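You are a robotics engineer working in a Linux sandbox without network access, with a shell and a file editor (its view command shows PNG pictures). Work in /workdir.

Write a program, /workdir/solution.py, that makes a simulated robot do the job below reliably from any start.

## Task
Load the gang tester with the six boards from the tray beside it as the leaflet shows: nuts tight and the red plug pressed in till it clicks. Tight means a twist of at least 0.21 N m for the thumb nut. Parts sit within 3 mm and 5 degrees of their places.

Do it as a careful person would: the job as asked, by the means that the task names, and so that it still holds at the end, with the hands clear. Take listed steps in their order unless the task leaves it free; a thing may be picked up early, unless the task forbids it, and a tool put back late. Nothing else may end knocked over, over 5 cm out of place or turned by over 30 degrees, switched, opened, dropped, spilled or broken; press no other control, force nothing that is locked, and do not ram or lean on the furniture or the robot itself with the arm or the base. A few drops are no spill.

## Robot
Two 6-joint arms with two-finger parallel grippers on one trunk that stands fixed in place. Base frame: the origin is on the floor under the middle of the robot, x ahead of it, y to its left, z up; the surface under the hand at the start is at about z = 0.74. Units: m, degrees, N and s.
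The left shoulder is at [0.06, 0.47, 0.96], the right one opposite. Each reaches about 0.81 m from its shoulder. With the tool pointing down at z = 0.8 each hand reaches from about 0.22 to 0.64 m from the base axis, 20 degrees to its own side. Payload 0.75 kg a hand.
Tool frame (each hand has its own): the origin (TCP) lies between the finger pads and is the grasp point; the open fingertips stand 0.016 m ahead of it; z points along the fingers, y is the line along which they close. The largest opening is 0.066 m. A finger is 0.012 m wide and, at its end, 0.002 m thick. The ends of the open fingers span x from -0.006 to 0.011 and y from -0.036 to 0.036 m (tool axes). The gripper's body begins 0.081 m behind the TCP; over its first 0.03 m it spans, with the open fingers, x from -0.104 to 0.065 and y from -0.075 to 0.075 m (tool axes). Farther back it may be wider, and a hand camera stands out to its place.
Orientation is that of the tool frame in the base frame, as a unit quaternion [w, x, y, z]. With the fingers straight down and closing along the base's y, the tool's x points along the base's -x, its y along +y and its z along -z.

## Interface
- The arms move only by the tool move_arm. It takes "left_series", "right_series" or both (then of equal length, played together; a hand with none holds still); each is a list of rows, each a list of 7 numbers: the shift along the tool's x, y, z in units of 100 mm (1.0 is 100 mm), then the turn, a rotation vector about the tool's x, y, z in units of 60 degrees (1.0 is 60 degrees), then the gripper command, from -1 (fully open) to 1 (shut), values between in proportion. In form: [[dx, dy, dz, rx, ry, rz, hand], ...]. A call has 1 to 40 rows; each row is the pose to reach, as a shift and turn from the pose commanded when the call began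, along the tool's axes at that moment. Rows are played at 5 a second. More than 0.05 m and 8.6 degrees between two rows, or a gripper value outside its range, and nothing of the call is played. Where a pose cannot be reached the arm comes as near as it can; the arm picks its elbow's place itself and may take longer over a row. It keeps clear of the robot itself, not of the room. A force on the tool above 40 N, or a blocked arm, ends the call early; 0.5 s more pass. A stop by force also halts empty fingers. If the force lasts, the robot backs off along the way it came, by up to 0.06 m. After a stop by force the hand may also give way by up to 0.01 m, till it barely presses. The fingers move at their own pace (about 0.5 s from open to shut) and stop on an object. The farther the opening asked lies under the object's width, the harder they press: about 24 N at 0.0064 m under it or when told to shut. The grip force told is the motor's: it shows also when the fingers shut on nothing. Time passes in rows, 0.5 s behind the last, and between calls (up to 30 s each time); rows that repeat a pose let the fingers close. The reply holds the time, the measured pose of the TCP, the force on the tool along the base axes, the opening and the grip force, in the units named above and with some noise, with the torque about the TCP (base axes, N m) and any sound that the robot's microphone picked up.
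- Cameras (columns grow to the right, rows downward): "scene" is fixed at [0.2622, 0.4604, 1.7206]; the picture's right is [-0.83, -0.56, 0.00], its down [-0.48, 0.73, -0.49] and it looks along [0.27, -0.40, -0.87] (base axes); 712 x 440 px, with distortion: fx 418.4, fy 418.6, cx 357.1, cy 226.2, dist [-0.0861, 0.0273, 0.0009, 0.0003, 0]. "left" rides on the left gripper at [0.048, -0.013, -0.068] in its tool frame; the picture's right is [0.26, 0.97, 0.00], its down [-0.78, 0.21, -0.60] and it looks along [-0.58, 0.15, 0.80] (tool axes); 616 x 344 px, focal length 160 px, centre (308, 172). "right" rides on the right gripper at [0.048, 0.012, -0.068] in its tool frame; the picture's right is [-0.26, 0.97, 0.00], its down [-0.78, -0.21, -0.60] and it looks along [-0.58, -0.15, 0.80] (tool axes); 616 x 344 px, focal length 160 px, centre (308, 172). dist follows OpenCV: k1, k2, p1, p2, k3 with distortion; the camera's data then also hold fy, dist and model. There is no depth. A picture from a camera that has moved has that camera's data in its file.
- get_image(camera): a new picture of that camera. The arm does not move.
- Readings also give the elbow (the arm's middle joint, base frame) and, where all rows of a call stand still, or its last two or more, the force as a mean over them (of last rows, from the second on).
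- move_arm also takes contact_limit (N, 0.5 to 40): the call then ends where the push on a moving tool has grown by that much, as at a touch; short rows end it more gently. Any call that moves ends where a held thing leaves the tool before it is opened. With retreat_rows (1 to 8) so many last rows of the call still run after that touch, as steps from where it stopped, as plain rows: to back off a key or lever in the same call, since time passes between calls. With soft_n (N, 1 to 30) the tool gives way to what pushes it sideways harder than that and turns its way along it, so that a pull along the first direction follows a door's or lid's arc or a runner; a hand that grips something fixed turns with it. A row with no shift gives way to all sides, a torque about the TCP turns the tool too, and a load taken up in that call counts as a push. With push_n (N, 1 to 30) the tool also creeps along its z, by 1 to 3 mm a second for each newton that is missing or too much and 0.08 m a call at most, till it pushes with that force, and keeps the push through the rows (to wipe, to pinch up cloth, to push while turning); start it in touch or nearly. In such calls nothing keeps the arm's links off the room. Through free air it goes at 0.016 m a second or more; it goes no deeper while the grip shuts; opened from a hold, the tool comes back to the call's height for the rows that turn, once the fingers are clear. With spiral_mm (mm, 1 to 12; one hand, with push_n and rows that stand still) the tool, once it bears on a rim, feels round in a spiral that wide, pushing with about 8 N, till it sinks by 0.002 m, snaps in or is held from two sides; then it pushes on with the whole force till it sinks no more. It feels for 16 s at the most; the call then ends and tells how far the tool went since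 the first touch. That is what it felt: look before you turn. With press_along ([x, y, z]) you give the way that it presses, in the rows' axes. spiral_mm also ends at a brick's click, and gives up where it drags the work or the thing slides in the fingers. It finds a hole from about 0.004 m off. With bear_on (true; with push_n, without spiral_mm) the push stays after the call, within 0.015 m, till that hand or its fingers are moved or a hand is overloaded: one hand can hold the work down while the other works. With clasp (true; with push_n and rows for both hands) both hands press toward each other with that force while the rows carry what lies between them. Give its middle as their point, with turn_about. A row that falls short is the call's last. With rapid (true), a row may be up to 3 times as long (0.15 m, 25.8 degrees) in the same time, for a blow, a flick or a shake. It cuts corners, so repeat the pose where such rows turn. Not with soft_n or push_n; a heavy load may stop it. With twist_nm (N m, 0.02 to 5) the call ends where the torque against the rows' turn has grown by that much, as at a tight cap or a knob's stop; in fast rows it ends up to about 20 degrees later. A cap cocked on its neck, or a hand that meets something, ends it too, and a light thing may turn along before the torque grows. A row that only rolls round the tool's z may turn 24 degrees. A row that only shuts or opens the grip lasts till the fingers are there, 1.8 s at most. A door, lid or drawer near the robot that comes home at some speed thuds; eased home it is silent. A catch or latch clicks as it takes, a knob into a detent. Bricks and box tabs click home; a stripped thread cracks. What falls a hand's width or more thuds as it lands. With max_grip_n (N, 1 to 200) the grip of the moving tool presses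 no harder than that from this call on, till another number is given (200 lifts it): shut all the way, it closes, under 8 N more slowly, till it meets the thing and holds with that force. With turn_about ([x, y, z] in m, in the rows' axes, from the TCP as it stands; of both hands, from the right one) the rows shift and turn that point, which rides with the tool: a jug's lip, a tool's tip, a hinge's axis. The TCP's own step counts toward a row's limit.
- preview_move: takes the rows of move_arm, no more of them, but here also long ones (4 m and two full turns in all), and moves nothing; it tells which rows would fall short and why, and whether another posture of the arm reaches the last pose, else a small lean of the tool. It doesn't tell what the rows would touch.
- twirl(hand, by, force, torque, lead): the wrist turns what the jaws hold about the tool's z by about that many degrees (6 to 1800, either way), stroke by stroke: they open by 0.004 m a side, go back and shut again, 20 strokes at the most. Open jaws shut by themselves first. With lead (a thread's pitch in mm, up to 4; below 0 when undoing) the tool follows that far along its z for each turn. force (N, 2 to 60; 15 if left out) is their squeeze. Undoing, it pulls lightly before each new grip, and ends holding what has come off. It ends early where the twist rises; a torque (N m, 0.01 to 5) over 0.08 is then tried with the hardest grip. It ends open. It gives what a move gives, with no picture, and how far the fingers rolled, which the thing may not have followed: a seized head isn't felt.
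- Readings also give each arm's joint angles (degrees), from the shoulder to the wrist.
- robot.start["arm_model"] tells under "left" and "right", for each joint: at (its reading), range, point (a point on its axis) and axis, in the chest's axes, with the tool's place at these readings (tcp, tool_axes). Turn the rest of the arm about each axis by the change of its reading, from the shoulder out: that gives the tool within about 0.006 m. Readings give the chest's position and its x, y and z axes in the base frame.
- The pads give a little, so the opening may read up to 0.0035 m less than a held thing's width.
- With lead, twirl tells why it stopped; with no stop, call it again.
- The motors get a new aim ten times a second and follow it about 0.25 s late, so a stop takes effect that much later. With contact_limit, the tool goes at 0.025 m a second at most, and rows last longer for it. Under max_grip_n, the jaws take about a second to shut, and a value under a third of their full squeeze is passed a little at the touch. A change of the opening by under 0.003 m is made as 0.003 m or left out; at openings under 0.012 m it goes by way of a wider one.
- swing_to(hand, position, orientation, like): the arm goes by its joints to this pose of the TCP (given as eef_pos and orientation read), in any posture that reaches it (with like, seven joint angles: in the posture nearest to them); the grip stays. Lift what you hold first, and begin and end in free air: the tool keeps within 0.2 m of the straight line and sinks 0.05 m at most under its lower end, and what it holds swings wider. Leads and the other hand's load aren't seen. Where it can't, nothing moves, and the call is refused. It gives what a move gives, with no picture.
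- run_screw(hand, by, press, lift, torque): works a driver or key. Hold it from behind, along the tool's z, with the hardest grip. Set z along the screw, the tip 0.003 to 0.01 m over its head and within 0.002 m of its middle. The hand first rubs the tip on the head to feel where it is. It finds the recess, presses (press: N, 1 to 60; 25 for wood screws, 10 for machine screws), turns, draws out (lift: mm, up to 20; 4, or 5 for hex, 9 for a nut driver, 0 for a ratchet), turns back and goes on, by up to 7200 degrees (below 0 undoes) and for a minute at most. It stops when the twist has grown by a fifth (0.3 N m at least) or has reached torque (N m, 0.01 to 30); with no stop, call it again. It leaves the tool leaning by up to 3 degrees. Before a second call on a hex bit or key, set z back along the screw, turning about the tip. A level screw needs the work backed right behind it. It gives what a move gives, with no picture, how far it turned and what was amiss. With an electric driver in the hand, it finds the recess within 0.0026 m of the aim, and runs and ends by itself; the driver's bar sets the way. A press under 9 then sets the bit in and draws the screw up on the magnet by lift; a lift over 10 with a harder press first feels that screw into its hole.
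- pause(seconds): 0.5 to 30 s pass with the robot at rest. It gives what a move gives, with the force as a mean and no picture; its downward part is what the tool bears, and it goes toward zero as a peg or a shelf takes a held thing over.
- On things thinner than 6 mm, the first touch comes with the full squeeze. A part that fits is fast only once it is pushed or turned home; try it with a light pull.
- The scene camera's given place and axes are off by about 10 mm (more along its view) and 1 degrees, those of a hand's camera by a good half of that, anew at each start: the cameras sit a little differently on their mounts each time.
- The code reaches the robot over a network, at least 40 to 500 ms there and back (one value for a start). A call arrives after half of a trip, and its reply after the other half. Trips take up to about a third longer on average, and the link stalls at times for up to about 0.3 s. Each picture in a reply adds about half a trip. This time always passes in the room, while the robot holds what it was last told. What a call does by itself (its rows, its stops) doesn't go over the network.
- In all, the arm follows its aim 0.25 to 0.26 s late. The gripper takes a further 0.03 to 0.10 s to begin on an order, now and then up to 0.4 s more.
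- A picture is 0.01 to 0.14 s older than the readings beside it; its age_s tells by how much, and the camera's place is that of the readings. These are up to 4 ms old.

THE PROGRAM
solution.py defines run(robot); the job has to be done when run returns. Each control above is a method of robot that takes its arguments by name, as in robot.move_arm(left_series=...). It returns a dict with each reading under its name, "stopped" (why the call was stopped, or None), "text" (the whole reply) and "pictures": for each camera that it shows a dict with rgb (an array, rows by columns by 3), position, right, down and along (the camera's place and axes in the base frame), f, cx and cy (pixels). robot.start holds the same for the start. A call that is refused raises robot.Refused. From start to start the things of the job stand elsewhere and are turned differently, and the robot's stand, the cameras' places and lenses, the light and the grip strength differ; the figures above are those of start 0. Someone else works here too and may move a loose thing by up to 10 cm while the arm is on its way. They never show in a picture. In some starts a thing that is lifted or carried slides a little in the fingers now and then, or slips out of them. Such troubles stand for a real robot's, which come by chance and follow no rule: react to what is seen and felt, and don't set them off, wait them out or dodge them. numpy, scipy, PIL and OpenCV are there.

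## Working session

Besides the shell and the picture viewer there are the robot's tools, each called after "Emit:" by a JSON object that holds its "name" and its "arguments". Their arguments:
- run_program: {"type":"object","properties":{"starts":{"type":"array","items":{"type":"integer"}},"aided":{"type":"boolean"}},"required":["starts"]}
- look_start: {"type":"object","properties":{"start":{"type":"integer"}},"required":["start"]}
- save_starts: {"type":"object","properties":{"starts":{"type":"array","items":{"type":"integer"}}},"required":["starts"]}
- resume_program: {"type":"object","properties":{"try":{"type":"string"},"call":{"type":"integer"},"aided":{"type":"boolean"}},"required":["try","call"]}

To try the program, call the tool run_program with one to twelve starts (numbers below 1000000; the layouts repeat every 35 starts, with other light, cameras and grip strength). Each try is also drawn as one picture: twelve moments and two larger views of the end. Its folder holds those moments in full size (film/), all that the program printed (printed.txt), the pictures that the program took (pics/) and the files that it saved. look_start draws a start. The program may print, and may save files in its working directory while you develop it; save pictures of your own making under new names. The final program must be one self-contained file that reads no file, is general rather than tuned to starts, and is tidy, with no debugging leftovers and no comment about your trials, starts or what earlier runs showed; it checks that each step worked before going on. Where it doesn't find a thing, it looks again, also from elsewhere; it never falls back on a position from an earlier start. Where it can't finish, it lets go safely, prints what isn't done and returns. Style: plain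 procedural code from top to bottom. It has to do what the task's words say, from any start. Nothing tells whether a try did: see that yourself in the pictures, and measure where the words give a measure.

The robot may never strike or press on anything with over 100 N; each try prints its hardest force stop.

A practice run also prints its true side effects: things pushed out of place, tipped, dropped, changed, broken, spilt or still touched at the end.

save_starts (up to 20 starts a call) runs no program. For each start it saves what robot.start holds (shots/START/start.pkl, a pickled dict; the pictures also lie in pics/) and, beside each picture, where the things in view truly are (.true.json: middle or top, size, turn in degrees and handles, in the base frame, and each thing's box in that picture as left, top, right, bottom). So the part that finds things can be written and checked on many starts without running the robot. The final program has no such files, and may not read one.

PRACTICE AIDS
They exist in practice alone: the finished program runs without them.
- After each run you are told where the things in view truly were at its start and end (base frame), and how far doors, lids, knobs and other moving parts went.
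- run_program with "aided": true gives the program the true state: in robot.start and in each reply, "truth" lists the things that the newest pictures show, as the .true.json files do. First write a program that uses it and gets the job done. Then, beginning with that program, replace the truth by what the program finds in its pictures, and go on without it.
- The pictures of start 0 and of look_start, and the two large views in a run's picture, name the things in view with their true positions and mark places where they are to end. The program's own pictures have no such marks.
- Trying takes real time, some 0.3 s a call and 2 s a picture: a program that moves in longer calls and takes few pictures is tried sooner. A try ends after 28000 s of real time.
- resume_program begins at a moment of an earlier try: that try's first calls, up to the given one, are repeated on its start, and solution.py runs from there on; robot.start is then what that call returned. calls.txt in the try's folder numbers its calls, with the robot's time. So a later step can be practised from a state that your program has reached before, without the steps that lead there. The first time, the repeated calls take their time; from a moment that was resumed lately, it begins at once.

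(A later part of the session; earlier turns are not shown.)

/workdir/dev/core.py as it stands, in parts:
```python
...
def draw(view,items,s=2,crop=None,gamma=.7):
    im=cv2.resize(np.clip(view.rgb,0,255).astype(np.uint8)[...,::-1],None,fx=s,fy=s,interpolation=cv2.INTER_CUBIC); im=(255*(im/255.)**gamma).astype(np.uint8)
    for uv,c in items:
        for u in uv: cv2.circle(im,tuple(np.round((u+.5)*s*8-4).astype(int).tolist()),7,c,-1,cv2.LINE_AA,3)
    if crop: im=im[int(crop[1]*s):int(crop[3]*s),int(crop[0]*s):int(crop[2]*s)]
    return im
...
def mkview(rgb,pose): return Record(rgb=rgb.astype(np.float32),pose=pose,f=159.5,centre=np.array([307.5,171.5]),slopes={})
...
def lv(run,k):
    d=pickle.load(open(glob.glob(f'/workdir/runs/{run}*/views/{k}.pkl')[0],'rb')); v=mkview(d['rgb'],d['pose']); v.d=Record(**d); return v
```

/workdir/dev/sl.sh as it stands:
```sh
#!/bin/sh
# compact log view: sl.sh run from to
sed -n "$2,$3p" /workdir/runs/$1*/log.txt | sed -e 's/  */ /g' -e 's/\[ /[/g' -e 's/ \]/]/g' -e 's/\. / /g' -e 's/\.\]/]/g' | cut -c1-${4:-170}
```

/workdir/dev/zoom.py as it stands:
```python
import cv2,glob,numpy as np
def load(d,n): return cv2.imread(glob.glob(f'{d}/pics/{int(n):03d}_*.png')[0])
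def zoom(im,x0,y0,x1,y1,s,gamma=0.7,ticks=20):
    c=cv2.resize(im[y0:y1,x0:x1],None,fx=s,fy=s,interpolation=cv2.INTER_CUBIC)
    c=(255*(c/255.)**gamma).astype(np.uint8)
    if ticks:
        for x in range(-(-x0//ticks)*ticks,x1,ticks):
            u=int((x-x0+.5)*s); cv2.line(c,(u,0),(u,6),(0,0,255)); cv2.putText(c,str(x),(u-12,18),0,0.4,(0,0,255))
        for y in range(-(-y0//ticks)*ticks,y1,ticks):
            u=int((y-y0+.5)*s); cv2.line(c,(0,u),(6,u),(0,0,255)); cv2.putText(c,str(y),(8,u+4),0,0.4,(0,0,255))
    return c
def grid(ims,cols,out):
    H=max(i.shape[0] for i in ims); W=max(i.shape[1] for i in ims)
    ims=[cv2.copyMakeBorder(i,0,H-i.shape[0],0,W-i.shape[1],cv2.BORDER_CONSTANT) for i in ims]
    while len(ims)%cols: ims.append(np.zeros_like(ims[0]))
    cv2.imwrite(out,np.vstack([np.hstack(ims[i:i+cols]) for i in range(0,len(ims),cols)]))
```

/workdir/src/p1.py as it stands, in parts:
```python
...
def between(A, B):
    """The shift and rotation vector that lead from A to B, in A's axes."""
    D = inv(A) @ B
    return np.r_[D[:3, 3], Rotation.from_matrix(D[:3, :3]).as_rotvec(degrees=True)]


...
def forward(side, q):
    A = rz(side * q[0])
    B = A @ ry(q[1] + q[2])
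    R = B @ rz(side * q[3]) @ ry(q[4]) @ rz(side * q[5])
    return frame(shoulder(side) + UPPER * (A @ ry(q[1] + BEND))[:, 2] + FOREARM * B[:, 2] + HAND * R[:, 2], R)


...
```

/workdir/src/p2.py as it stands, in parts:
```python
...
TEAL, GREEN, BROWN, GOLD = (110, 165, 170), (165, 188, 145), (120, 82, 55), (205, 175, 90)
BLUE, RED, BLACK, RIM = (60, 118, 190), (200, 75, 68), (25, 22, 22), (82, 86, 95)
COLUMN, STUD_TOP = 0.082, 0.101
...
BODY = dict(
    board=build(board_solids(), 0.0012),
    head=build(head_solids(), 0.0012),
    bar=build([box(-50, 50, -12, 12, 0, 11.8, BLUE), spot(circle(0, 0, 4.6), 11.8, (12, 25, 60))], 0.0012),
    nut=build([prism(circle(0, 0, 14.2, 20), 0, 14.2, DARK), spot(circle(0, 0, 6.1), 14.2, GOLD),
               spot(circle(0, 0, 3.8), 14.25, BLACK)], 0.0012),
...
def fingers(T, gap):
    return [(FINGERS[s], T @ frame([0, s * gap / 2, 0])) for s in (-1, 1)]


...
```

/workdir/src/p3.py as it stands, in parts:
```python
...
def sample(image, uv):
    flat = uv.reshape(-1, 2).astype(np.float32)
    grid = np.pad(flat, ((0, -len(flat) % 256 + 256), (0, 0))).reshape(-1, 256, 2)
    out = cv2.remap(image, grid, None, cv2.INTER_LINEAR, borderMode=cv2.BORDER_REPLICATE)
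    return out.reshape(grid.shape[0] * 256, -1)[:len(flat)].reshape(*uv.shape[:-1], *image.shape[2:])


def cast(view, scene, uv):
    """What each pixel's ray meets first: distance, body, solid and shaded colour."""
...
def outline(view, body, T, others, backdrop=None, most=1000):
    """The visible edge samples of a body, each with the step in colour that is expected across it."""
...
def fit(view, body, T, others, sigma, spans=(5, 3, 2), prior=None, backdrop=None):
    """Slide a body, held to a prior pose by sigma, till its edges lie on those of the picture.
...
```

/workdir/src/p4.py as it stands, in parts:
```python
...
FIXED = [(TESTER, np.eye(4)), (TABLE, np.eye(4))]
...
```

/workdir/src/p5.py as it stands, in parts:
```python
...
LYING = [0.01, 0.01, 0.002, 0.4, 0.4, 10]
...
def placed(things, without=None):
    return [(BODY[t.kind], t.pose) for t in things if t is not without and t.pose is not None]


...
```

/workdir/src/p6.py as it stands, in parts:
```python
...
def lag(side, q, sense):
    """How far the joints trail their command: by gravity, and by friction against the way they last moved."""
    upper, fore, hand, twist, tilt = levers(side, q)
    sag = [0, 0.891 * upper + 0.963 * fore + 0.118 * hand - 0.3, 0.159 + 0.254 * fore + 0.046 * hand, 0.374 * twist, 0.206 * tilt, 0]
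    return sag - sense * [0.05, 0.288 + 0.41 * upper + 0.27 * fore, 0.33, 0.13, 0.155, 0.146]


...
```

```bash
cd /workdir; cat dev/hook.py dev/ex6.py dev/ex8.py dev/core.py
```

```text
# ---- dev hooks
import pickle,time,copy,json,os,traceback
np.set_printoptions(linewidth=220,suppress=True,precision=1)
LOGF=open('log.txt','w'); NV=[0]; MM=np.array([1e3,1e3,1e3,1,1,1]); NOW=[0]; TRUTH=[None]; NC=[0]
def log(*a): print('%6.1f'%NOW[0],*a,file=LOGF,flush=True)
def six(T,A=np.eye(4)):
    return np.r_[(T[:3,3]-A[:3,3])*1e3,Rotation.from_matrix(T[:3,:3]@A[:3,:3].T).as_rotvec(degrees=True)]
def wrap(name):
    def deco(f):
        g=globals()[name]; globals()[name]=lambda *a,**k: f(g,*a,**k)
    return deco
class Spy:
    def __init__(s,r): s.r=r; s.start=r.start; s.Refused=r.Refused
    def __getattr__(s,n):
        f=getattr(s.r,n)
        def call(**k):
            out=f(**k); NC[0]+=1; NOW[0]=out.get('t',NOW[0])
            if out.get('truth'): TRUTH[0]=out['truth']
            txt=out.get('text','')
            if out.get('stopped') or any(w in txt for w in('sound','click','thud','crack','short')) or n not in('move_arm','get_image'): log('TEXT',n,out.get('stopped'),'|',' '.join(l for l in txt.split('\n') if not l.startswith(('left_','right_','chest','t:')))[:500])
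            return out
        return call
@wrap('slide')
def _(g,arm,T,*a,**k):
    A=locate(arm); g(arm,T,*a,**k); log('  slide',arm.name[0],'by',six(T,A)[:3],'err',six(locate(arm),T),'F',arm.force,'touch' if k.get('touching') else '')
@wrap('travel')
def _(g,arm,things,T,*a,**k):
    t0=time.process_time(); g(arm,things,T,*a,**k); log('  travel',arm.name[0],T[:3,3]*1e3,'err',six(locate(arm),T),'q',arm.q.round(),'cpu %.1f'%(time.process_time()-t0))
@wrap('set_fingers')
def _(g,arm,gap,**k):
    A=locate(arm); g(arm,gap,**k); log('  fingers',gap,'->%.1f'%(arm.gap*1e3),'moved',six(locate(arm),A),'F',arm.force)
@wrap('look')
def _(g,arm,things):
    A=locate(arm); v=g(arm,things); NV[0]+=1
    log('  look',NV[0],'call',NC[0],v.placed,six(locate(arm),A))
    os.makedirs('views',exist_ok=True)
    pickle.dump(dict(rgb=np.clip(v.rgb,0,255).astype(np.uint8),pose=v.pose,T=locate(arm),gap=float(arm.gap),held=arm.held,load=arm.load and arm.load.kind,name=arm.name,q=arm.q,truth=TRUTH[0],
                     things=[(t.kind,t.state,t.pose) for t in things]),open('views/%d.pkl'%NV[0],'wb'))
    return v
@wrap('check_load')
def _(g,arm,things,view):
    H=arm.held; f=g(arm,things,view); log('  load share %.2f/%d'%(f.share,f.count),'change',between(H,arm.held)*MM,'at',six(locate(arm)@arm.held)); return f
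@wrap('update')
def _(g,things,view,hand,kind):
    old={id(t):t.pose for t in things}; t0=time.process_time(); g(things,view,hand,kind)
    if NV[0]: log('  update',kind,len([t for t in things if t.kind==kind]),[(six(t.pose,old[id(t)])[[0,1,2,5]] if id(t) in old else 'new') for t in sorted([t for t in things if t.view is view and t.kind==kind and t.pose is not None],key=lambda t:-t.merit)][:2].__repr__().replace('array',''),'cpu %.1f'%(time.process_time()-t0))
def desc(o):
    if o is None: return None
    z=o.G[:3,2]; return '%s c%.1f p%.0f %s'%(o.arm.name[0],o.cost,np.degrees(np.arctan2(z[0],-z[2])),'flip' if o.G[1,1]<0 else '')
def save_state(arms,things,tag):
    pickle.dump(([{k:v for k,v in vars(a).items() if k!='robot'} for a in arms],[Record(**{**vars(t),'view':None}) for t in things],NC[0]),open('state_%s.pkl'%tag,'wb')); log('STATE',tag,'call',NC[0])
def load_state(robot,path):
    A,things,NC[0]=pickle.load(open(path,'rb')); return [Record(robot=robot,**a) for a in A],things
def run(robot):
    robot=Spy(robot)
    try: main(robot)
    except Exception: log(traceback.format_exc()); print(traceback.format_exc()[-400:])
def rest(arm,things): travel(arm,things,locate(arm,posture(arm,*REST)))
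def main(robot):
    left,right=arms=[connect(robot,'left',-1),connect(robot,'right',1)]; things=[]
    play(left,[posture(left,*REST)]); calibrate(right,things); rest(right,things); calibrate(left,things)
    save_state(arms,things,'a'); log([(t.kind,six(t.pose).round()) for t in things])
    S=seats()
    def carry(arm,kind,targets,state='set'):
        t0=time.process_time()
        g=choose_grip([arm],things,kind,[(t,S) for t in things if t.kind==kind and t.state=='loose' for S in alike(kind,level(t.pose))],targets); log('CARRY',kind,desc(g),time.process_time()-t0)
        if g is None: return
        t=g.thing; pick(arm,things,t,g); f=place(arm,things,g.target); log('RESULT %.2f/%d'%(f.share,f.count),six(f.pose,g.target)); t.state=state
    for i in(2,4,5): carry(left,'board',[S[i][1]])
    rest(left,things)
    for i in(6,7,10): carry(right,'head',[S[i][1]])
    carry(right,'bar',alike(*S[13]))
    save_state(arms,things,'b')
def run(robot):
    (left,right),things=load_state(robot,'/workdir/runs/011_start2/state_a.pkl'); note(left,robot.start); note(right,robot.start)
    play(left,[posture(left,*REST)])
    arm=right; rng=np.random.default_rng(1); OUT=[]
    def go(c,tag,**info):
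        T=forward(1,c)
        try: r=robot.swing_to(hand='right',position=T[:3,3].tolist(),orientation=np.roll(Rotation.from_matrix(T[:3,:3]).as_quat(),1).tolist(),like=np.insert(c,2,0).tolist())
        except robot.Refused as e: log('refused',tag,e); return
        arm.aim=T; note(arm,r,True); OUT.append(dict(tag=tag,cs=[c],q=arm.q,qr=np.delete(r['right_joint angles'],2),F=arm.force,Tq=arm.torque,t=r['t'],**info)); return r
    for q0 in ([45,57,26,-2,89,-132],[42,58,34,-30,58,-120]):
        q0=np.array(q0,float); r=go(q0,'sync'); log(r and r['text'])
        for rep in range(3):
            for size in(1,2):
                q=q0+rng.uniform(-.3,.3,6); s=rng.choice([-1,1],6).astype(float); s[1]=1
                back=q-s*size*np.array([.4,.3,.7,1,1,1]); c=q-lag(1,q,s)
                go(back-lag(1,back,-s),'back'); go(c,'runup',size=size,n=1,s=s,want=q)
            for k in range(3):
                c=c+[0,.4,0,0,0,0]; go(c,'shoulder')
            for k in range(4):
                c=c+s*[.04,0,.1,.1,.1,.1]; go(c,'creep',s=s)
            go(q0,'up')
    pickle.dump(OUT,open('out.pkl','wb'))
    note(arm,dict(robot.pause(seconds=.5)))
    for pitch,roll in((0,180),(35,180),(35,0)):
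        T=tool_pose([-.23,.0,.05],0,pitch,roll); travel(arm,things,T); set_fingers(arm,.03); v=look(arm,things)
        for z in(.03,.022,.018,.014,.01,.006,.002):
            T[2,3]=z; q=joints(arm,T); s=np.sign(q-joints(arm,raised(T,.004)))
            r=go(q-lag(1,q,s),'down'); A=locate(arm); log(pitch,roll,z,r and r['t'],six(A,T),'tips',apply(A,[[-.006,0,.016],[0,0,.016],[.006,0,.016],[.011,0,.016]])[:,2]*1e3,arm.force,r and r['stopped'])
        arm.goal=arm.q; slide(arm,raised(locate(arm),.06))
import sys,pickle,json,glob,os,time
sys.path.insert(0,'/workdir/dev')
from zoom import *
for _f in sorted(glob.glob('/workdir/src/p*.py')): exec(compile(open(_f).read(),_f,'exec'))
np.set_printoptions(linewidth=200,suppress=True,precision=2)
def draw(view,items,s=2,crop=None,gamma=.7):
    im=cv2.resize(np.clip(view.rgb,0,255).astype(np.uint8)[...,::-1],None,fx=s,fy=s,interpolation=cv2.INTER_CUBIC); im=(255*(im/255.)**gamma).astype(np.uint8)
    for uv,c in items:
        for u in uv: cv2.circle(im,tuple(np.round((u+.5)*s*8-4).astype(int).tolist()),7,c,-1,cv2.LINE_AA,3)
    if crop: im=im[int(crop[1]*s):int(crop[3]*s),int(crop[0]*s):int(crop[2]*s)]
    return im
def picpose(p): return frame(p['position'],Rotation.from_matrix(np.array([p['right'],p['down'],p['along']]).T).as_matrix())
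def read_pose(r,h): return frame(r[h+'_eef_pos'],Rotation.from_quat(np.roll(r[h+'_orientation'],-1)).as_matrix())
def mkview(rgb,pose): return Record(rgb=rgb.astype(np.float32),pose=pose,f=159.5,centre=np.array([307.5,171.5]),slopes={})
SIDE={'left':-1,'right':1}
def ortho(view,T,z,x0,x1,y0,y1,res=.0005,gamma=.6,tick=.02):
    xs=np.arange(x1,x0,-res); ys=np.arange(y1,y0,-res); X,Y=np.meshgrid(xs,ys,indexing='ij')
    uv=pixel(view,apply(inv(view.pose)@T,np.c_[X.ravel(),Y.ravel(),np.full(X.size,z)])).reshape(*X.shape,2).astype(np.float32)
    im=cv2.remap(view.rgb,uv[...,0],uv[...,1],cv2.INTER_CUBIC); im=(255*(np.clip(im,0,255)/255)**gamma).astype(np.uint8)[...,::-1].copy()
    for x in np.arange(np.ceil(x0/tick),x1/tick)*tick:
        u=int((x1-x)/res); cv2.line(im,(0,u),(8,u),(0,0,255)); cv2.putText(im,'%d'%round(x*1e3),(10,u+4),0,.35,(0,0,255))
    for y in np.arange(np.ceil(y0/tick),y1/tick)*tick:
        u=int((y1-y)/res); cv2.line(im,(u,0),(u,8),(0,0,255)); cv2.putText(im,'%d'%round(y*1e3),(u-10,20),0,.35,(0,0,255))
    return im
def truths(n):
    th=json.load(open(f'shots/{n}/pics/000_scene.true.json'))['things']; return th
def lv(run,k):
    d=pickle.load(open(glob.glob(f'/workdir/runs/{run}*/views/{k}.pkl')[0],'rb')); v=mkview(d['rgb'],d['pose']); v.d=Record(**d); return v
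```

```bash
cd /workdir && wc -l runs/014*/log.txt && dev/sl.sh 014_start2 40 200 200; ls runs/014_start2 runs/014_start2/film; cat runs/014_start2/calls.txt | tail -40 | cut -c1-200
```

```text
78 runs/014_start2/log.txt
 0.0 fingers 0.03 ->30.0 moved [-0 -0.2 -0.3 0 0.1 0] F [0 -0.8 2.1]
 0.0 look 1 call 23 False [0 0 0 0 0 0]
 0.0 0 180 0.03 163.3 [0.4 -0.1 1.2 -0 -0 -0] tips [15.2 15.2 15.2 15.2] [-0.3 1.7 2.5] None
 0.0 0 180 0.022 164.2 [0.1 -0.1 0.8 -0 0.1 -0] tips [6.8 6.8 6.8 6.8] [0.4 1.2 2.5] None
 0.0 0 180 0.018 165.1 [0.5 0 -0.1 -0 -0 -0.1] tips [1.9 1.9 1.9 1.9] [-2.9 -3.1 2.1] None
 0.0 0 180 0.014 166.0 [0.7 0.9 2.9 0.3 -0.2 -0.1] tips [0.8 0.9 0.9 0.9] [-4.2 -6.4 5.2] None
 0.0 0 180 0.01 166.9 [0.8 1.2 6.8 0.3 -0.2 -0.1] tips [0.7 0.8 0.8 0.8] [-7 -9.3 13.7] None
 0.0 0 180 0.006 167.8 [0.6 1.4 10.6 0.4 -0.2 -0.1] tips [0.5 0.6 0.6 0.6] [-6.7 -10.6 19.5] None
 0.0 0 180 0.002 168.7 [0.7 1.6 14.5 0.6 -0.2 -0.1] tips [0.5 0.5 0.6 0.6] [-10 -14.6 25.8] None
 0.0 slide r by [0 0 60] err [-1 -0.1 -1.1 0 -0.1 0.1] F [0.5 -0.8 -4.4] 
 0.0 travel r [-230 0 50] err [1.6 1.2 18.6 0.1 0.8 -0.1] q [71 38 91 -46 47 -79] cpu 0.1
 0.0 fingers 0.03 ->30.0 moved [-0.1 -0.2 -0.2 -0.1 0 -0] F [0.5 2.7 2.1]
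 0.0 look 2 call 23 False [0 0 0 0 0 0]
 0.0 refused down it found no way there; nothing moved
 0.0 35 180 0.03 None [1.5 1 38.4 -0 0.8 -0.2] tips [51.8 55.1 58.5 61.3] [0.5 2.7 2.1] None
 0.0 refused down it found no way there; nothing moved
 0.0 35 180 0.022 None [1.5 1 46.4 -0 0.8 -0.2] tips [51.8 55.1 58.5 61.3] [0.5 2.7 2.1] None
 0.0 refused down it found no way there; nothing moved
 0.0 35 180 0.018 None [1.5 1 50.4 -0 0.8 -0.2] tips [51.8 55.1 58.5 61.3] [0.5 2.7 2.1] None
 0.0 refused down it found no way there; nothing moved
 0.0 35 180 0.014 None [1.5 1 54.4 -0 0.8 -0.2] tips [51.8 55.1 58.5 61.3] [0.5 2.7 2.1] None
 0.0 refused down it found no way there; nothing moved
 0.0 35 180 0.01 None [1.5 1 58.4 -0 0.8 -0.2] tips [51.8 55.1 58.5 61.3] [0.5 2.7 2.1] None
 0.0 refused down it found no way there; nothing moved
 0.0 35 180 0.006 None [1.5 1 62.4 -0 0.8 -0.2] tips [51.8 55.1 58.5 61.3] [0.5 2.7 2.1] None
 0.0 refused down it found no way there; nothing moved
 0.0 35 180 0.002 None [1.5 1 66.4 -0 0.8 -0.2] tips [51.8 55.1 58.5 61.3] [0.5 2.7 2.1] None
 0.0 slide r by [0 0 60] err [-0.6 -1.6 1.3 -0.1 -0.2 0.2] F [0.1 0.1 -4.3] 
 0.0 travel r [-230 0 50] err [-0.7 0.6 0.1 0 0.1 -0.3] q [72 40 91 -49 47 105] cpu 0.3
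 0.0 fingers 0.03 ->30.0 moved [-0 -0.2 -0.2 -0.1 0 -0] F [0.5 0 3.3]
 0.0 look 3 call 23 False [0 0 0 0 0 0]
 0.0 35 0 0.03 192.7 [-1.3 -0.2 -0.4 -0.2 0.3 0.1] tips [19.8 16.4 13 10.1] [-2.2 -5.6 2.8] None
 0.0 35 0 0.022 193.5 [-0.6 -0.5 -0.5 -0.2 0.3 0.2] tips [11.8 8.4 5 2.1] [-2.1 -5.8 3.8] None
 0.0 35 0 0.018 194.4 [-0.6 0.1 1.2 -0.1 0.1 0.1] tips [9.6 6.1 2.7 -0.2] [-5.1 -8.6 7.2] None
 0.0 35 0 0.014 195.3 [-0.5 0.5 5 -0.1 -0.1 0] tips [9.3 5.9 2.4 -0.5] [-7.4 -13.3 15.3] None
 0.0 35 0 0.01 196.2 [-0.5 1.4 9.1 -0 -0.4 0.3] tips [9.5 6 2.6 -0.3] [-8.9 -14.5 19.5] None
 0.0 35 0 0.006 197.0 [-0.5 1.9 13 -0.1 -0.7 0.5] tips [9.5 6 2.5 -0.4] [-11.4 -19.4 25.5] None
 0.0 35 0 0.002 198.1 [-0.6 2.1 17.3 -0.4 -0.9 0.5] tips [9.9 6.3 2.8 -0.1] [-1 -1.8 4] stopped (right hand): the force on the tool passed its limit at 40 N (the readings are from after the stop); the
 0.0 slide r by [0 0 60] err [0.9 2.5 5.6 0.9 -0.1 -0.1] F [0.9 0.6 -4.6] 
runs/014_start2:
calls.txt
film
film.png
log.txt
out.pkl
pics
printed.txt
solution.py
views

runs/014_start2/film:
00_0s.png
01_16s.png
02_36s.png
03_75s.png
04_89s.png
05_100s.png
06_111s.png
07_124s.png
08_138s.png
09_162s.png
10_188s.png
11_200s.png
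87 144.4 s swing_to
88 145.3 s swing_to
89 146.2 s swing_to
90 147.2 s swing_to
91 148.0 s swing_to
92 148.9 s swing_to
93 149.8 s swing_to
94 150.6 s swing_to
95 151.5 s swing_to
96 152.3 s swing_to
97 153.2 s swing_to
98 154.0 s swing_to
99 155.2 s pause
100 160.9 s move_arm
101 162.2 s move_arm
102 162.3 s get_image
103 163.3 s swing_to
104 164.2 s swing_to
105 165.1 s swing_to
106 166.0 s swing_to
107 166.9 s swing_to
108 167.8 s swing_to
109 168.7 s swing_to
110 170.9 s move_arm
111 173.2 s move_arm
112 174.3 s move_arm
113 174.5 s get_image
114 178.7 s move_arm
115 187.7 s move_arm
116 188.6 s move_arm
117 189.6 s move_arm
118 189.8 s get_image
119 192.7 s swing_to
120 193.5 s swing_to
121 194.4 s swing_to
122 195.3 s swing_to
123 196.2 s swing_to
124 197.0 s swing_to
125 198.1 s swing_to
126 200.4 s move_arm
```

View /workdir/start0/pics/000_scene.png

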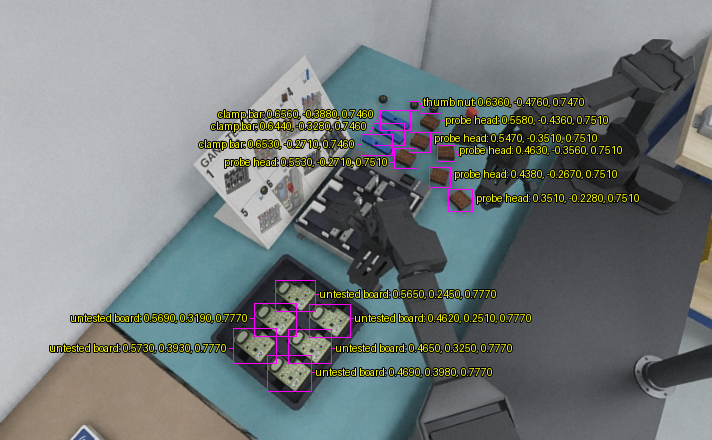

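View /workdir/runs/014_start2/film/10_188s.png

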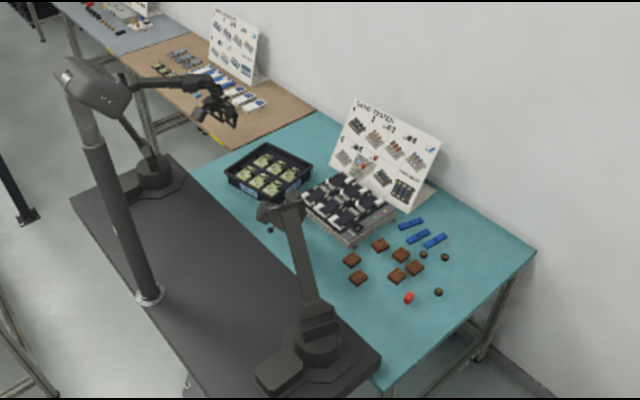

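```bash
cd /workdir && dev/sl.sh 011_start2 1 400 150 | tail -75; ls start0 start0/pics
```

```text
 301.0 update head 6 [([-0 , 0.6, 0.2, -0.1]), ([-0.3, 0.5, -0.5, -0.6])] cpu 2.5
 306.5 slide r by [0.8 3.6 -18.8] err [-0.1 -0.2 -1.1 0 0.2 -0.3] F [-2.5 -2.6 3.4] 
 306.5 look 30 call 121 True [0.2 0.7 0.3 0.1 -0.1 0.1]
 306.5 update head 6 [([0.1, 0.1, -0.6, 0]), ([-0 , 0 , -0.5, 0.3])] cpu 1.9
 309.8 slide r by [-0 -0.4 -9.8] err [-0.2 1.4 0.9 -0 -0.1 0.5] F [-2 -1.5 3.8] 
 310.9 slide r by [0.2 -1.4 -8.9] err [1.4 -1.8 -0.1 -0.1 -0 -0.2] F [-2.5 -2.4 3.7] 
 312.2 fingers 0 ->43.2 moved [0.9 0.6 0.2 -0 0 0.1] F [-3 -1.9 3]
 313.8 slide r by [0 0 30] err [-0.6 0.3 -0.1 -0.1 0.3 0.2] F [3.8 4.4 -5.3] 
 321.4 travel r [18.9 -0 109.6] err [0.7 -0.6 3.2 0.3 -0.4 -0.3] q [48 62 34 -30 60 -123] cpu 2.4
 321.4 look 31 call 127 True [-0.2 -0.1 -0.7 -0.1 0.2 0.1]
 321.4 load share 0.84/538 change [0 -0 0.2 0 0.9 0.1] at [33.6 -0.6 93.9 0.2 0.6 -0.1]
 323.3 slide r by [-0.9 0.7 -16.9] err [0.5 -1.2 -0.5 -0.1 0.4 -0.1] F [-1.9 -1.5 1.7] 
 323.3 look 32 call 129 True [0.6 0.1 -0.1 0 -0 -0]
 323.3 load share 0.85/540 change [0.1 -0 -0 -0 -0.2 0.1] at [34 -1.2 76.5 -0.1 0.2 -0.1]
 325.1 slide r by [-1.1 1.1 -7.3] err [0.6 0.8 -0.2 -0.2 -0.2 0.2] F [-0.3 -0.2 2.1] 
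 325.1 look 33 call 131 True [-0.2 0.1 -0.1 -0 0.1 0]
 325.1 load share 0.84/541 change [0 0 -0.1 0 0 -0] at [33.4 0.9 68.9 -0.2 -0.1 0.2]
 327.0 slide r by [-0.4 -0.9 -3.6] err [-0.4 0.7 -0.6 0.3 0 0] F [12.9 15.2 -3.6] 
 328.3 slide r by [0.4 -0.7 -3.4] err [-0.3 0.5 2.3 0.2 -0.2 -0] F [-5.4 -4.5 1.8] 
 329.4 slide r by [0.3 -0.5 -6.3] err [-0.1 0.4 0.6 -0.1 -0.1 -0.1] F [-11.6 -13.6 2.5] 
 330.4 slide r by [0.1 -0.4 -4.6] err [0.3 0.5 4 0.1 -0.6 0.1] F [2.7 5.9 10.1] touch
 331.5 slide r by [-0.3 -0.5 -8] err [0 0.9 8 0 -0.7 0] F [-1.4 1.1 11.4] touch
 331.5 look 34 call 137 True [0.2 -0.4 0.4 -0 0.1 -0]
 333.7 fingers 0.0538 ->54.1 moved [-0.5 -0.1 -1.7 0.2 0.3 -0.2] F [3.1 4.7 -0.1]
 335.6 slide r by [0 0 35] err [0.5 -0.4 -0.6 -0.2 0.3 0.3] F [7.6 8.4 -3.7] 
 335.6 look 35 call 140 True [0.1 0.3 0.2 0.1 -0.1 0]
 335.6 RESULT 0.89/522 [-0.8 0.5 1.5 0.7 7.2 0.2]
 335.6 CARRY head r c3.2 p-21 1.708931619000012
 348.5 travel r [-23.4 -383 60.2] err [-0.9 0.5 -3.1 0 -0.2 -0.6] q [6 50 65 2 84 9] cpu 0.6
 348.5 look 36 call 143 False [0 0 0 0 0 0]
 348.5 update head 6 [([-1 , -0.9, -0.1, 0.2]), ([-1 , -0.1, -0.9, 0.3])] cpu 3.7
 353.8 slide r by [-0.1 -0.7 -19.7] err [-3.4 0.1 -0.8 0.2 0.8 0.2] F [-7.1 -0.3 2.4] 
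 353.8 look 37 call 145 False [0 0 0 0 0 0]
 353.8 update head 6 [([-0.2, -0.2, 0.1, 0.1]), ([-0.3, -0.1, 0 , 0.1])] cpu 3.7
 358.8 slide r by [3.1 -0.2 -9.1] err [2.4 -0.7 1.7 -0.1 -0.8 0.2] F [-6.1 -1.2 1.1] 
 359.8 slide r by [-2.4 0.7 -9.7] err [-0.3 0.1 0.4 -0 0 -0] F [-9.3 -0.6 3.1] 
 361.6 fingers 0 ->43.2 moved [0.7 -0.2 -0.1 0.1 -0.1 -0] F [-4.1 -0.7 4.2]
 363.3 slide r by [0 0 30] err [-0.2 0.4 -0.6 0.1 0.3 0.2] F [1.4 -0.6 -5.8] 
 374.5 travel r [-25.5 0 110.8] err [-3.4 -1.9 -21.4 -1.3 0.9 0.2] q [48 64 31 -17 72 -130] cpu 1.2
 374.5 look 38 call 152 True [0.2 -0.2 -0.3 0 0 -0]
 374.5 load share 0.71/579 change [0.2 0 0.4 -0.2 0.9 0] at [-36.7 -2.6 70 -0.1 -1.6 -179.8]
 376.9 slide r by [3.7 2.2 7.2] err [3.3 1.5 16.5 1.1 -1 -0.2] F [5.5 7.8 0.7] 
 376.9 look 39 call 154 True [-0.4 -0.2 0.1 -0.1 0.1 0]
 376.9 load share 0.77/599 change [0.2 -0.1 -0.3 -0.3 -0.4 -0.1] at [-30 1.8 93.5 -0.7 -2 179.7]
 379.5 slide r by [-2.9 -1.3 -24.3] err [1.8 -1.1 5.4 0.3 -0.3 -0.2] F [1.5 1.5 2.3] 
 379.5 look 40 call 156 True [0.2 0.1 -0 0 -0 0]
 379.5 load share 0.74/586 change [-0.3 0 0.3 -0 0.5 0] at [-30.7 -0.9 74.8 -1.2 -0.5 179.8]
 381.5 slide r by [-2.1 1 -9.7] err [0.2 -0.5 0.2 0 -0.1 0.1] F [-10.1 -11.6 0.2] 
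 382.6 slide r by [-0.2 0.5 -4.2] err [0.9 0.5 -0.1 0 -0.1 -0] F [-10.6 -12.9 1.5] 
 383.8 slide r by [-0.9 -0.5 -3.9] err [1.6 0.6 9.1 0.1 -0.1 -0.3] F [8.5 10.5 2.8] 
 385.3 slide r by [-1.6 -0.6 -13.1] err [0.8 0.3 9.2 0.3 -0.7 -0.2] F [2.2 1.3 2.2] touch
 386.6 slide r by [-0.8 -0.3 -13.2] err [1 0.5 8.2 0.3 -0.9 -0.3] F [-9.6 -10.1 15.9] touch
 386.6 look 41 call 162 True [-0.2 -0.1 0.4 -0 -0 0]
 388.9 fingers 0.0538 ->54.1 moved [-1.2 -0.6 -5.2 -0.1 0.2 -0] F [-2.6 -2.2 -1.3]
 390.7 slide r by [0 0 35] err [-2.1 -0.5 -11 -0.4 0.1 0.4] F [2.2 1.7 -3.9] 
 390.7 look 42 call 165 True [0.1 0.2 -0.3 0 -0 0]
 390.7 RESULT 0.81/618 [0 0.4 2.7 0.5 -0.9 -0.2]
 390.7 CARRY bar r c3.4 p30 flip 0.8576707259999949
 398.2 travel r [97.7 -293.3 58.9] err [-2.1 0.4 1.7 0.1 0.3 0.1] q [18 46 74 -22 33 -140] cpu 0.6
 398.2 look 43 call 167 False [0 0 0 0 0 0]
 398.2 update bar 3 [([-1.2, -0.8, -0.2, -0.1]), ([-2.1, -0.1, 1.7, -0.1])] cpu 1.8
 398.2 Traceback (most recent call last):
 File "solution.py", line 897, in run
 try: main(robot)
 ~~~~^^^^^^^
 File "solution.py", line 913, in main
 carry(right,'bar',alike(*S[13]))
 ~~~~~^^^^^^^^^^^^^^^^^^^^^^^^^^^
 File "solution.py", line 909, in carry
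 t=g.thing; pick(arm,things,t,g); f=place(arm,things,g.target); log('RESULT %.2f/%d'%(f.share,f.count),six(f.pose,g.target)); t.state=state
 ~~~~^^^^^^^^^^^^^^^^
 File "solution.py", line 809, in pick
 raise Trouble('the thing is not where it was')
<run_path>.Trouble: the thing is not where it was

start0:
pics

start0/pics:
000_left.json
000_left.png
000_right.json
000_right.png
000_scene.json
000_scene.png
```

```bash
cd /workdir && cat > dev/t23.py <<'E'
from core import *
ims=[]
for run in ('011_start2','011_start9'):
    k=max(int(os.path.basename(f)[:-4]) for f in glob.glob(f'/workdir/runs/{run}/views/*.pkl'))
    v=lv(run,k); d=v.d; hand=fingers(d.T,d.gap); items=[]
    th=[Record(kind=a,state=b,pose=c) for a,b,c in d.things]
    for t in th:
        if t.kind=='bar':
            sc=FIXED+hand+placed(th,t)
            f=fit(v,BODY['bar'],t.pose,sc,LYING,(5,3,2)); print(run,k,t.pose[:3,3]*1e3,f.share,f.count,between(t.pose,f.pose)*[1e3,1e3,1e3,1,1,1])
            items.append((outline(v,BODY['bar'],f.pose,sc).uv,(0,0,255)))
    ims.append(draw(v,items,1.5))
cv2.imwrite('/workdir/v/a.png',np.vstack(ims))
E
cd dev && python t23.py; cat zoom.py
```

```text
011_start2 43 [ 141.03 -349.19   -1.93] 0.8450704225352113 284 [-1.98 -0.45  1.52 -0.02  0.02 -0.14]
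011_start2 43 [ 107.3  -294.62    1.06] 0.5666666666666667 240 [-0.38 -0.24 -0.81  0.    0.04  0.19]
011_start2 43 [ 136.56 -233.15   -0.49] 0.9608695652173913 230 [ 0.94  1.14 -0.15  0.08  0.01 -0.11]
011_start9 36 [ 137.71 -298.84   -0.64] 0.5391304347826087 230 [-1.21 -0.68  0.6  -0.01  0.02 -0.4 ]
011_start9 36 [  88.09 -231.65   -0.75] 0.7122302158273381 139 [-2.    0.19 -0.66  0.14 -0.01 -0.16]
011_start9 36 [ 113.04 -357.14   -1.43] 0.7628865979381443 97 [ 0.99  0.66 -0.24  0.02  0.01  0.33]
import cv2,glob,numpy as np
def load(d,n): return cv2.imread(glob.glob(f'{d}/pics/{int(n):03d}_*.png')[0])
def zoom(im,x0,y0,x1,y1,s,gamma=0.7,ticks=20):
    c=cv2.resize(im[y0:y1,x0:x1],None,fx=s,fy=s,interpolation=cv2.INTER_CUBIC)
    c=(255*(c/255.)**gamma).astype(np.uint8)
    if ticks:
        for x in range(-(-x0//ticks)*ticks,x1,ticks):
            u=int((x-x0+.5)*s); cv2.line(c,(u,0),(u,6),(0,0,255)); cv2.putText(c,str(x),(u-12,18),0,0.4,(0,0,255))
        for y in range(-(-y0//ticks)*ticks,y1,ticks):
            u=int((y-y0+.5)*s); cv2.line(c,(0,u),(6,u),(0,0,255)); cv2.putText(c,str(y),(8,u+4),0,0.4,(0,0,255))
    return c
def grid(ims,cols,out):
    H=max(i.shape[0] for i in ims); W=max(i.shape[1] for i in ims)
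    ims=[cv2.copyMakeBorder(i,0,H-i.shape[0],0,W-i.shape[1],cv2.BORDER_CONSTANT) for i in ims]
    while len(ims)%cols: ims.append(np.zeros_like(ims[0]))
    cv2.imwrite(out,np.vstack([np.hstack(ims[i:i+cols]) for i in range(0,len(ims),cols)]))
```

View /workdir/v/a.png

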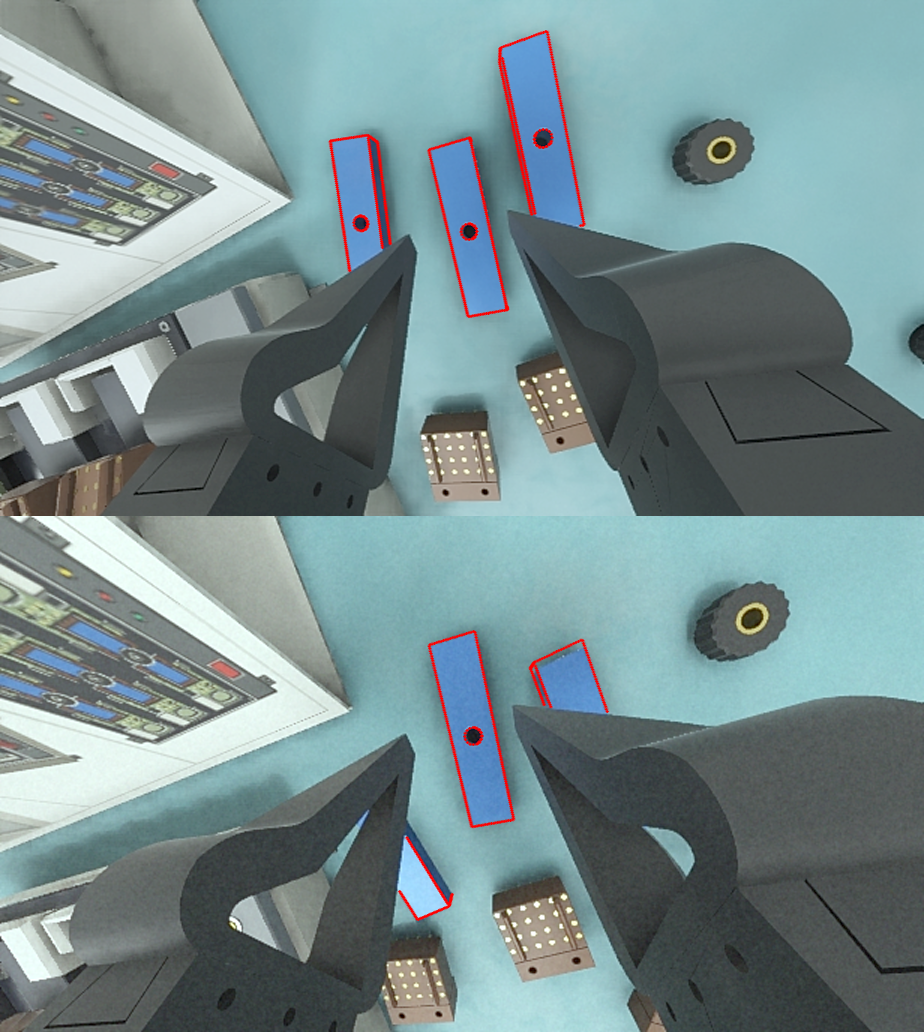

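```bash
cd /workdir && cat > dev/t24.py <<'E'
from core import *
import collections
acc=collections.defaultdict(list)
files=sorted(glob.glob('/workdir/runs/011*/views/*.pkl'))[::2]
U=np.stack(np.meshgrid(np.arange(0,616,3),np.arange(0,344,3)),-1).reshape(-1,2).astype(float)
for f in files:
    d=Record(**pickle.load(open(f,'rb'))); v=mkview(d.rgb,d.pose)
    th=[Record(kind=a,state=b,pose=c) for a,b,c in d.things if c is not None]
    sc=placed(th)+FIXED+fingers(d.T,d.gap); names=[t.kind for t in th]+['tester','table','fing','fing']
    if d.load: sc.append((BODY[d.load],d.T@d.held)); names.append(d.load)
    dep,own,sol,col=cast(v,sc,U); real=sample(v.rgb,U)
    for k,n in enumerate(names):
        m=(own==k)&(dep<.2)
        for c in np.unique(col[m].round(),axis=0):
            mm=m&(np.abs(col-c).max(1)<1)
            if mm.sum()>25: acc[(n,tuple((c//4*4).astype(int).tolist()))].append(np.median(real[mm],0))
for k in sorted(acc):
    a=np.array(acc[k])
    if len(a)>4 and k[0] not in('fing',): print(k,len(a),*[np.percentile(a,p,axis=0).round().astype(int) for p in(10,50,90)])
E
cd dev && python t24.py
```

```text
('board', (36, 36, 36)) 10 [27 32 30] [31 36 33] [32 39 34]
('board', (36, 40, 36)) 43 [22 25 22] [30 35 31] [34 40 35]
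('board', (52, 52, 52)) 64 [44 50 48] [58 66 65] [87 97 96]
('board', (164, 188, 144)) 77 [108 128 101] [145 171 137] [180 206 175]
('board', (168, 180, 148)) 46 [126 148 126] [164 190 167] [188 214 197]
('head', (84, 56, 40)) 30 [44 36 29] [53 44 35] [63 55 48]
('head', (88, 60, 40)) 7 [44 38 33] [55 51 43] [66 55 47]
('head', (96, 64, 44)) 39 [49 37 27] [67 49 34] [83 66 49]
('head', (116, 80, 52)) 6 [84 65 48] [90 69 52] [94 72 54]
('head', (120, 80, 52)) 44 [60 48 38] [86 66 50] [130  99  75]
('head', (204, 172, 88)) 26 [112  99  60] [154 146  86] [183 183 119]
('table', (108, 164, 168)) 19 [ 86 132 136] [101 156 163] [108 163 168]
('tester', (16, 16, 16)) 8 [19 23 23] [22 26 26] [32 35 36]
('tester', (40, 40, 48)) 29 [32 36 38] [39 44 46] [46 52 56]
('tester', (48, 44, 56)) 25 [19 21 22] [23 26 27] [33 38 39]
('tester', (64, 64, 80)) 28 [50 58 65] [60 70 77] [74 85 96]
('tester', (76, 76, 76)) 19 [34 38 36] [66 74 74] [ 88 100 100]
('tester', (104, 104, 108)) 22 [ 91 106 106] [104 115 116] [119 134 134]
('tester', (120, 120, 120)) 18 [111 124 120] [136 154 150] [190 212 209]
('tester', (128, 128, 124)) 21 [48 54 50] [57 64 60] [ 92 102  98]
('tester', (164, 164, 160)) 29 [77 84 80] [106 115 108] [127 137 131]
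('tester', (168, 168, 168)) 17 [78 85 82] [130 145 137] [174 190 185]
('tester', (180, 176, 172)) 28 [127 144 137] [152 170 166] [209 227 219]
('tester', (228, 228, 220)) 29 [156 173 168] [192 212 211] [218 241 235]
('tray', (56, 60, 68)) 24 [26 31 34] [37 48 52] [67 80 83]
('tray', (80, 84, 92)) 13 [57 64 70] [63 71 77] [ 81  94 101]
```

```bash
cd /workdir && cat > dev/t25.py <<'E'
from core import *
import collections
files=[f for f in sorted(glob.glob('/workdir/runs/01[01]*/views/*.pkl'))]
D=[Record(**pickle.load(open(f,'rb'))) for f in files]
base=BODY['bar'].colour.copy()
for blue in((60,118,190),(75,130,210),(85,140,220),(85,140,235)):
    BODY['bar'].colour[0]=blue; out=[]
    for d in D:
        v=mkview(d.rgb,d.pose); th=[Record(kind=a,state=b,pose=c) for a,b,c in d.things if c is not None]
        if d.name=='left': continue
        for t in th:
            if t.kind=='bar' and np.linalg.norm(t.pose[:3,3]-d.pose[:3,3])<.25:
                f=fit(v,BODY['bar'],t.pose,FIXED+fingers(d.T,d.gap)+placed(th,t),LYING,(5,3,2))
                if f.count>180: out.append(f.share)
    print(blue,len(out),np.percentile(out,[0,5,25,50,75]))
E
cd dev && python t25.py
```

```text
(60, 118, 190) 6 [0.54 0.55 0.64 0.85 0.89]
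(75, 130, 210) 6 [0.86 0.86 0.89 0.92 0.94]
(85, 140, 220) 6 [0.87 0.87 0.9  0.96 1.  ]
(85, 140, 235) 6 [0.87 0.87 0.9  0.96 1.  ]
```

```bash
cd /workdir && sed -i 's/BLUE, RED, BLACK, RIM = (60, 118, 190)/BLUE, RED, BLACK, RIM = (82, 136, 220)/' src/p2.py && ls runs/01[23]*/ && cat dev/ex7.py | cut -c1-260 && cat > dev/t26.py <<'E'
from core import *
O=pickle.load(open('/workdir/runs/014_start2/out.pkl','rb'))
def jac(side,q):
    T=forward(side,q); J=[]
    for d in np.eye(6)*1e-3:
        S=forward(side,q+d); J.append(np.r_[S[:3,3]-T[:3,3],Rotation.from_matrix(S[:3,:3]@T[:3,:3].T).as_rotvec()]/np.radians(1e-3))
    return np.array(J)
for o in O[:28]:
    q=o['q']; tau=-jac(1,q)@np.r_[o['F'],o['Tq']]; c=o['cs'][-1]
    print('%-8s'%o['tag'],'defl',c-(q-lag(1,q,np.zeros(6))),'tau',tau)
E
cd dev && python t26.py
```

```text
runs/012_start3/:
calls.txt
film
film.png
log.txt
pics
printed.txt
solution.py

runs/013_start3/:
calls.txt
film
film.png
log.txt
out.pkl
pics
printed.txt
solution.py
def run(robot):
    left,right=connect(robot,'left',-1),connect(robot,'right',1); play(left,[posture(left,*REST)])
    arm=right; rng=np.random.default_rng(1); OUT=[]
    def sync(c):
        T=forward(1,c); r=robot.swing_to(hand='right',position=T[:3,3].tolist(),orientation=np.roll(Rotation.from_matrix(T[:3,:3]).as_quat(),1).tolist(),like=np.insert(c,2,0).tolist()); arm.aim=T
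    def go(cs,tag,**info):
        aims=[]; last=arm.aim
        for c in cs:
            A=forward(1,c); d=between(last,A)
            if np.linalg.norm(d[:3])>.048 or np.linalg.norm(d[3:])>8.4: aims.append(last@nudge(d/2))
            aims.append(A); last=A
        r=robot.move_arm(right_series=[[*(between(arm.aim,a)/[.1,.1,.1,60,60,60]).tolist(),-1] for a in aims]); arm.aim=aims[-1]
        note(arm,r,True); OUT.append(dict(tag=tag,cs=cs,q=arm.q,qr=np.delete(r['right_joint angles'],2),F=arm.force,Tq=arm.torque,t=r['t'],**info))
    for q0 in ([45,60,26,-2,89,-132],[42,58,34,-30,58,-120]):
        q0=np.array(q0,float); sync(q0)
        for rep in range(5):
            for size,n in((1,1),(2,1),(2,3),(1,4),(3,2)):
                q=q0+rng.uniform(-.3,.3,6); s=rng.choice([-1,1],6).astype(float); s[1]=1
                amp=size*np.array([.4,.3,.7,1,1,1])
                back=q-s*amp; a=back-lag(1,back,-s); b=back-lag(1,back,s); c=q-lag(1,q,s)
                go([(a+q)/2,a,a]+[b+(c-b)*(k+1)/n for k in range(n)]+[c],'runup',size=size,n=n,s=s,want=q)
            for k in range(3):
                c=c+[0,.4,0,0,0,0]; go([c,c],'shoulder')
            for k in range(4):
                c=c+s*[.04,0,.1,.1,.1,.1]; go([c,c],'creep',s=s)
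            go([c-[0,1.5,0,0,0,0],q0],'up')
    pickle.dump(OUT,open('out.pkl','wb'))
sync     defl [ 0.06  1.03 -0.38  0.05  0.14  0.04] tau [ 0.21 -1.89 -2.92  0.08 -2.75 -0.01]
back     defl [ 0.17 -1.5   1.35  0.06 -1.17 -0.39] tau [-0.26 -2.27 -1.24 -0.03 -0.13 -0.03]
runup    defl [-0.09  1.27 -0.53 -0.19  0.36  0.26] tau [-0.18  1.12  0.63 -0.11  0.06 -0.01]
back     defl [ 0.1  -1.07  0.26  0.24 -0.16 -0.01] tau [-0.36 -1.07  0.47 -0.05  1.52  0.02]
runup    defl [-0.08  1.51 -1.33 -0.09  0.84 -0.5 ] tau [ 0.28  0.75  1.12  0.02  1.02 -0.04]
shoulder defl [-0.06  0.44  0.72 -0.07 -0.61  0.14] tau [-0.8  -1.47 -2.47 -0.27 -2.49 -0.01]
shoulder defl [-0.01  0.54 -0.65 -0.16  0.49  0.13] tau [0.4  1.46 2.25 0.18 2.1  0.01]
shoulder defl [-0.05  0.83 -1.58 -0.09  0.97  0.18] tau [ 0.14 -1.42 -1.37  0.08 -0.87 -0.  ]
creep    defl [ 0.02  0.75 -0.16 -0.28 -0.12  0.11] tau [ 0.08 -0.13 -0.67  0.07 -0.87 -0.02]
creep    defl [-0.04  0.84 -0.62 -0.05  0.4  -0.01] tau [-0.12  1.02  0.66 -0.1   0.17 -0.02]
creep    defl [-0.07  0.89 -0.64 -0.15  0.37 -0.11] tau [ 0.17 -0.53 -1.09 -0.02 -1.16 -0.02]
creep    defl [-0.1   0.84 -0.44 -0.25  0.22 -0.2 ] tau [-0.23 -0.36 -1.02 -0.2  -1.19 -0.05]
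up       defl [ 0.2   0.25 -0.24  0.01 -0.02  0.29] tau [-0.42 -1.81 -2.1  -0.11 -1.65  0.03]
back     defl [-0.05 -0.42 -0.34 -0.24  0.46 -0.1 ] tau [-0.12  1.22  3.15 -0.07  3.54  0.03]
runup    defl [ 0.1   1.21 -0.87  0.16  0.17  0.2 ] tau [ 0.17 -1.9  -2.98  0.12 -2.93  0.03]
back     defl [ 0.04 -0.67 -0.17 -0.24  0.25 -0.25] tau [-0.4   1.48  3.36 -0.14  3.58 -0.02]
runup    defl [ 0.03  1.75 -1.78  0.04  1.12  0.29] tau [ 0.97 -1.31 -2.86  0.33 -3.05 -0.01]
shoulder defl [ 0.05  0.6   0.36  0.04 -0.29 -0.01] tau [ 0.34 -0.49 -1.14  0.12 -1.29 -0.02]
shoulder defl [ 0.04  0.65  0.54  0.04 -0.28 -0.02] tau [ 0.45  1.28  1.29  0.2   0.9  -0.01]
shoulder defl [ 0.03  1.03 -0.35  0.02 -0.03  0.06] tau [ 0.39 -1.91 -2.92  0.15 -2.77 -0.05]
creep    defl [-0.01  0.91 -0.14  0.12 -0.11  0.17] tau [ 0.18 -1.97 -2.87  0.03 -2.68 -0.01]
creep    defl [-0.05  0.85 -0.11  0.22 -0.09  0.28] tau [ 0.23 -2.29 -3.12  0.1  -2.81  0.03]
creep    defl [-0.09  0.68  0.14  0.32 -0.17  0.38] tau [-0.   -1.57 -2.73 -0.   -2.79 -0.  ]
creep    defl [-0.1   0.59 -1.41  0.01  0.92  0.12] tau [ 0.01 -0.77  0.24  0.04  0.89  0.  ]
up       defl [ 0.22 -0.07  1.54 -0.19 -0.92 -0.23] tau [ 0.13  0.65  0.59 -0.01  0.35 -0.02]
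back     defl [ 0.14 -1.02  0.29  0.07 -0.45 -0.06] tau [-0.   -2.14 -1.09  0.07  0.01  0.01]
runup    defl [-0.07  0.97 -0.02 -0.26 -0.03  0.38] tau [ 0.67 -0.17 -1.14  0.16 -1.52  0.04]
back     defl [-0.18 -1.14  0.05  0.32 -0.46 -0.42] tau [ 0.5  -2.01 -0.8   0.21  0.3   0.02]
```

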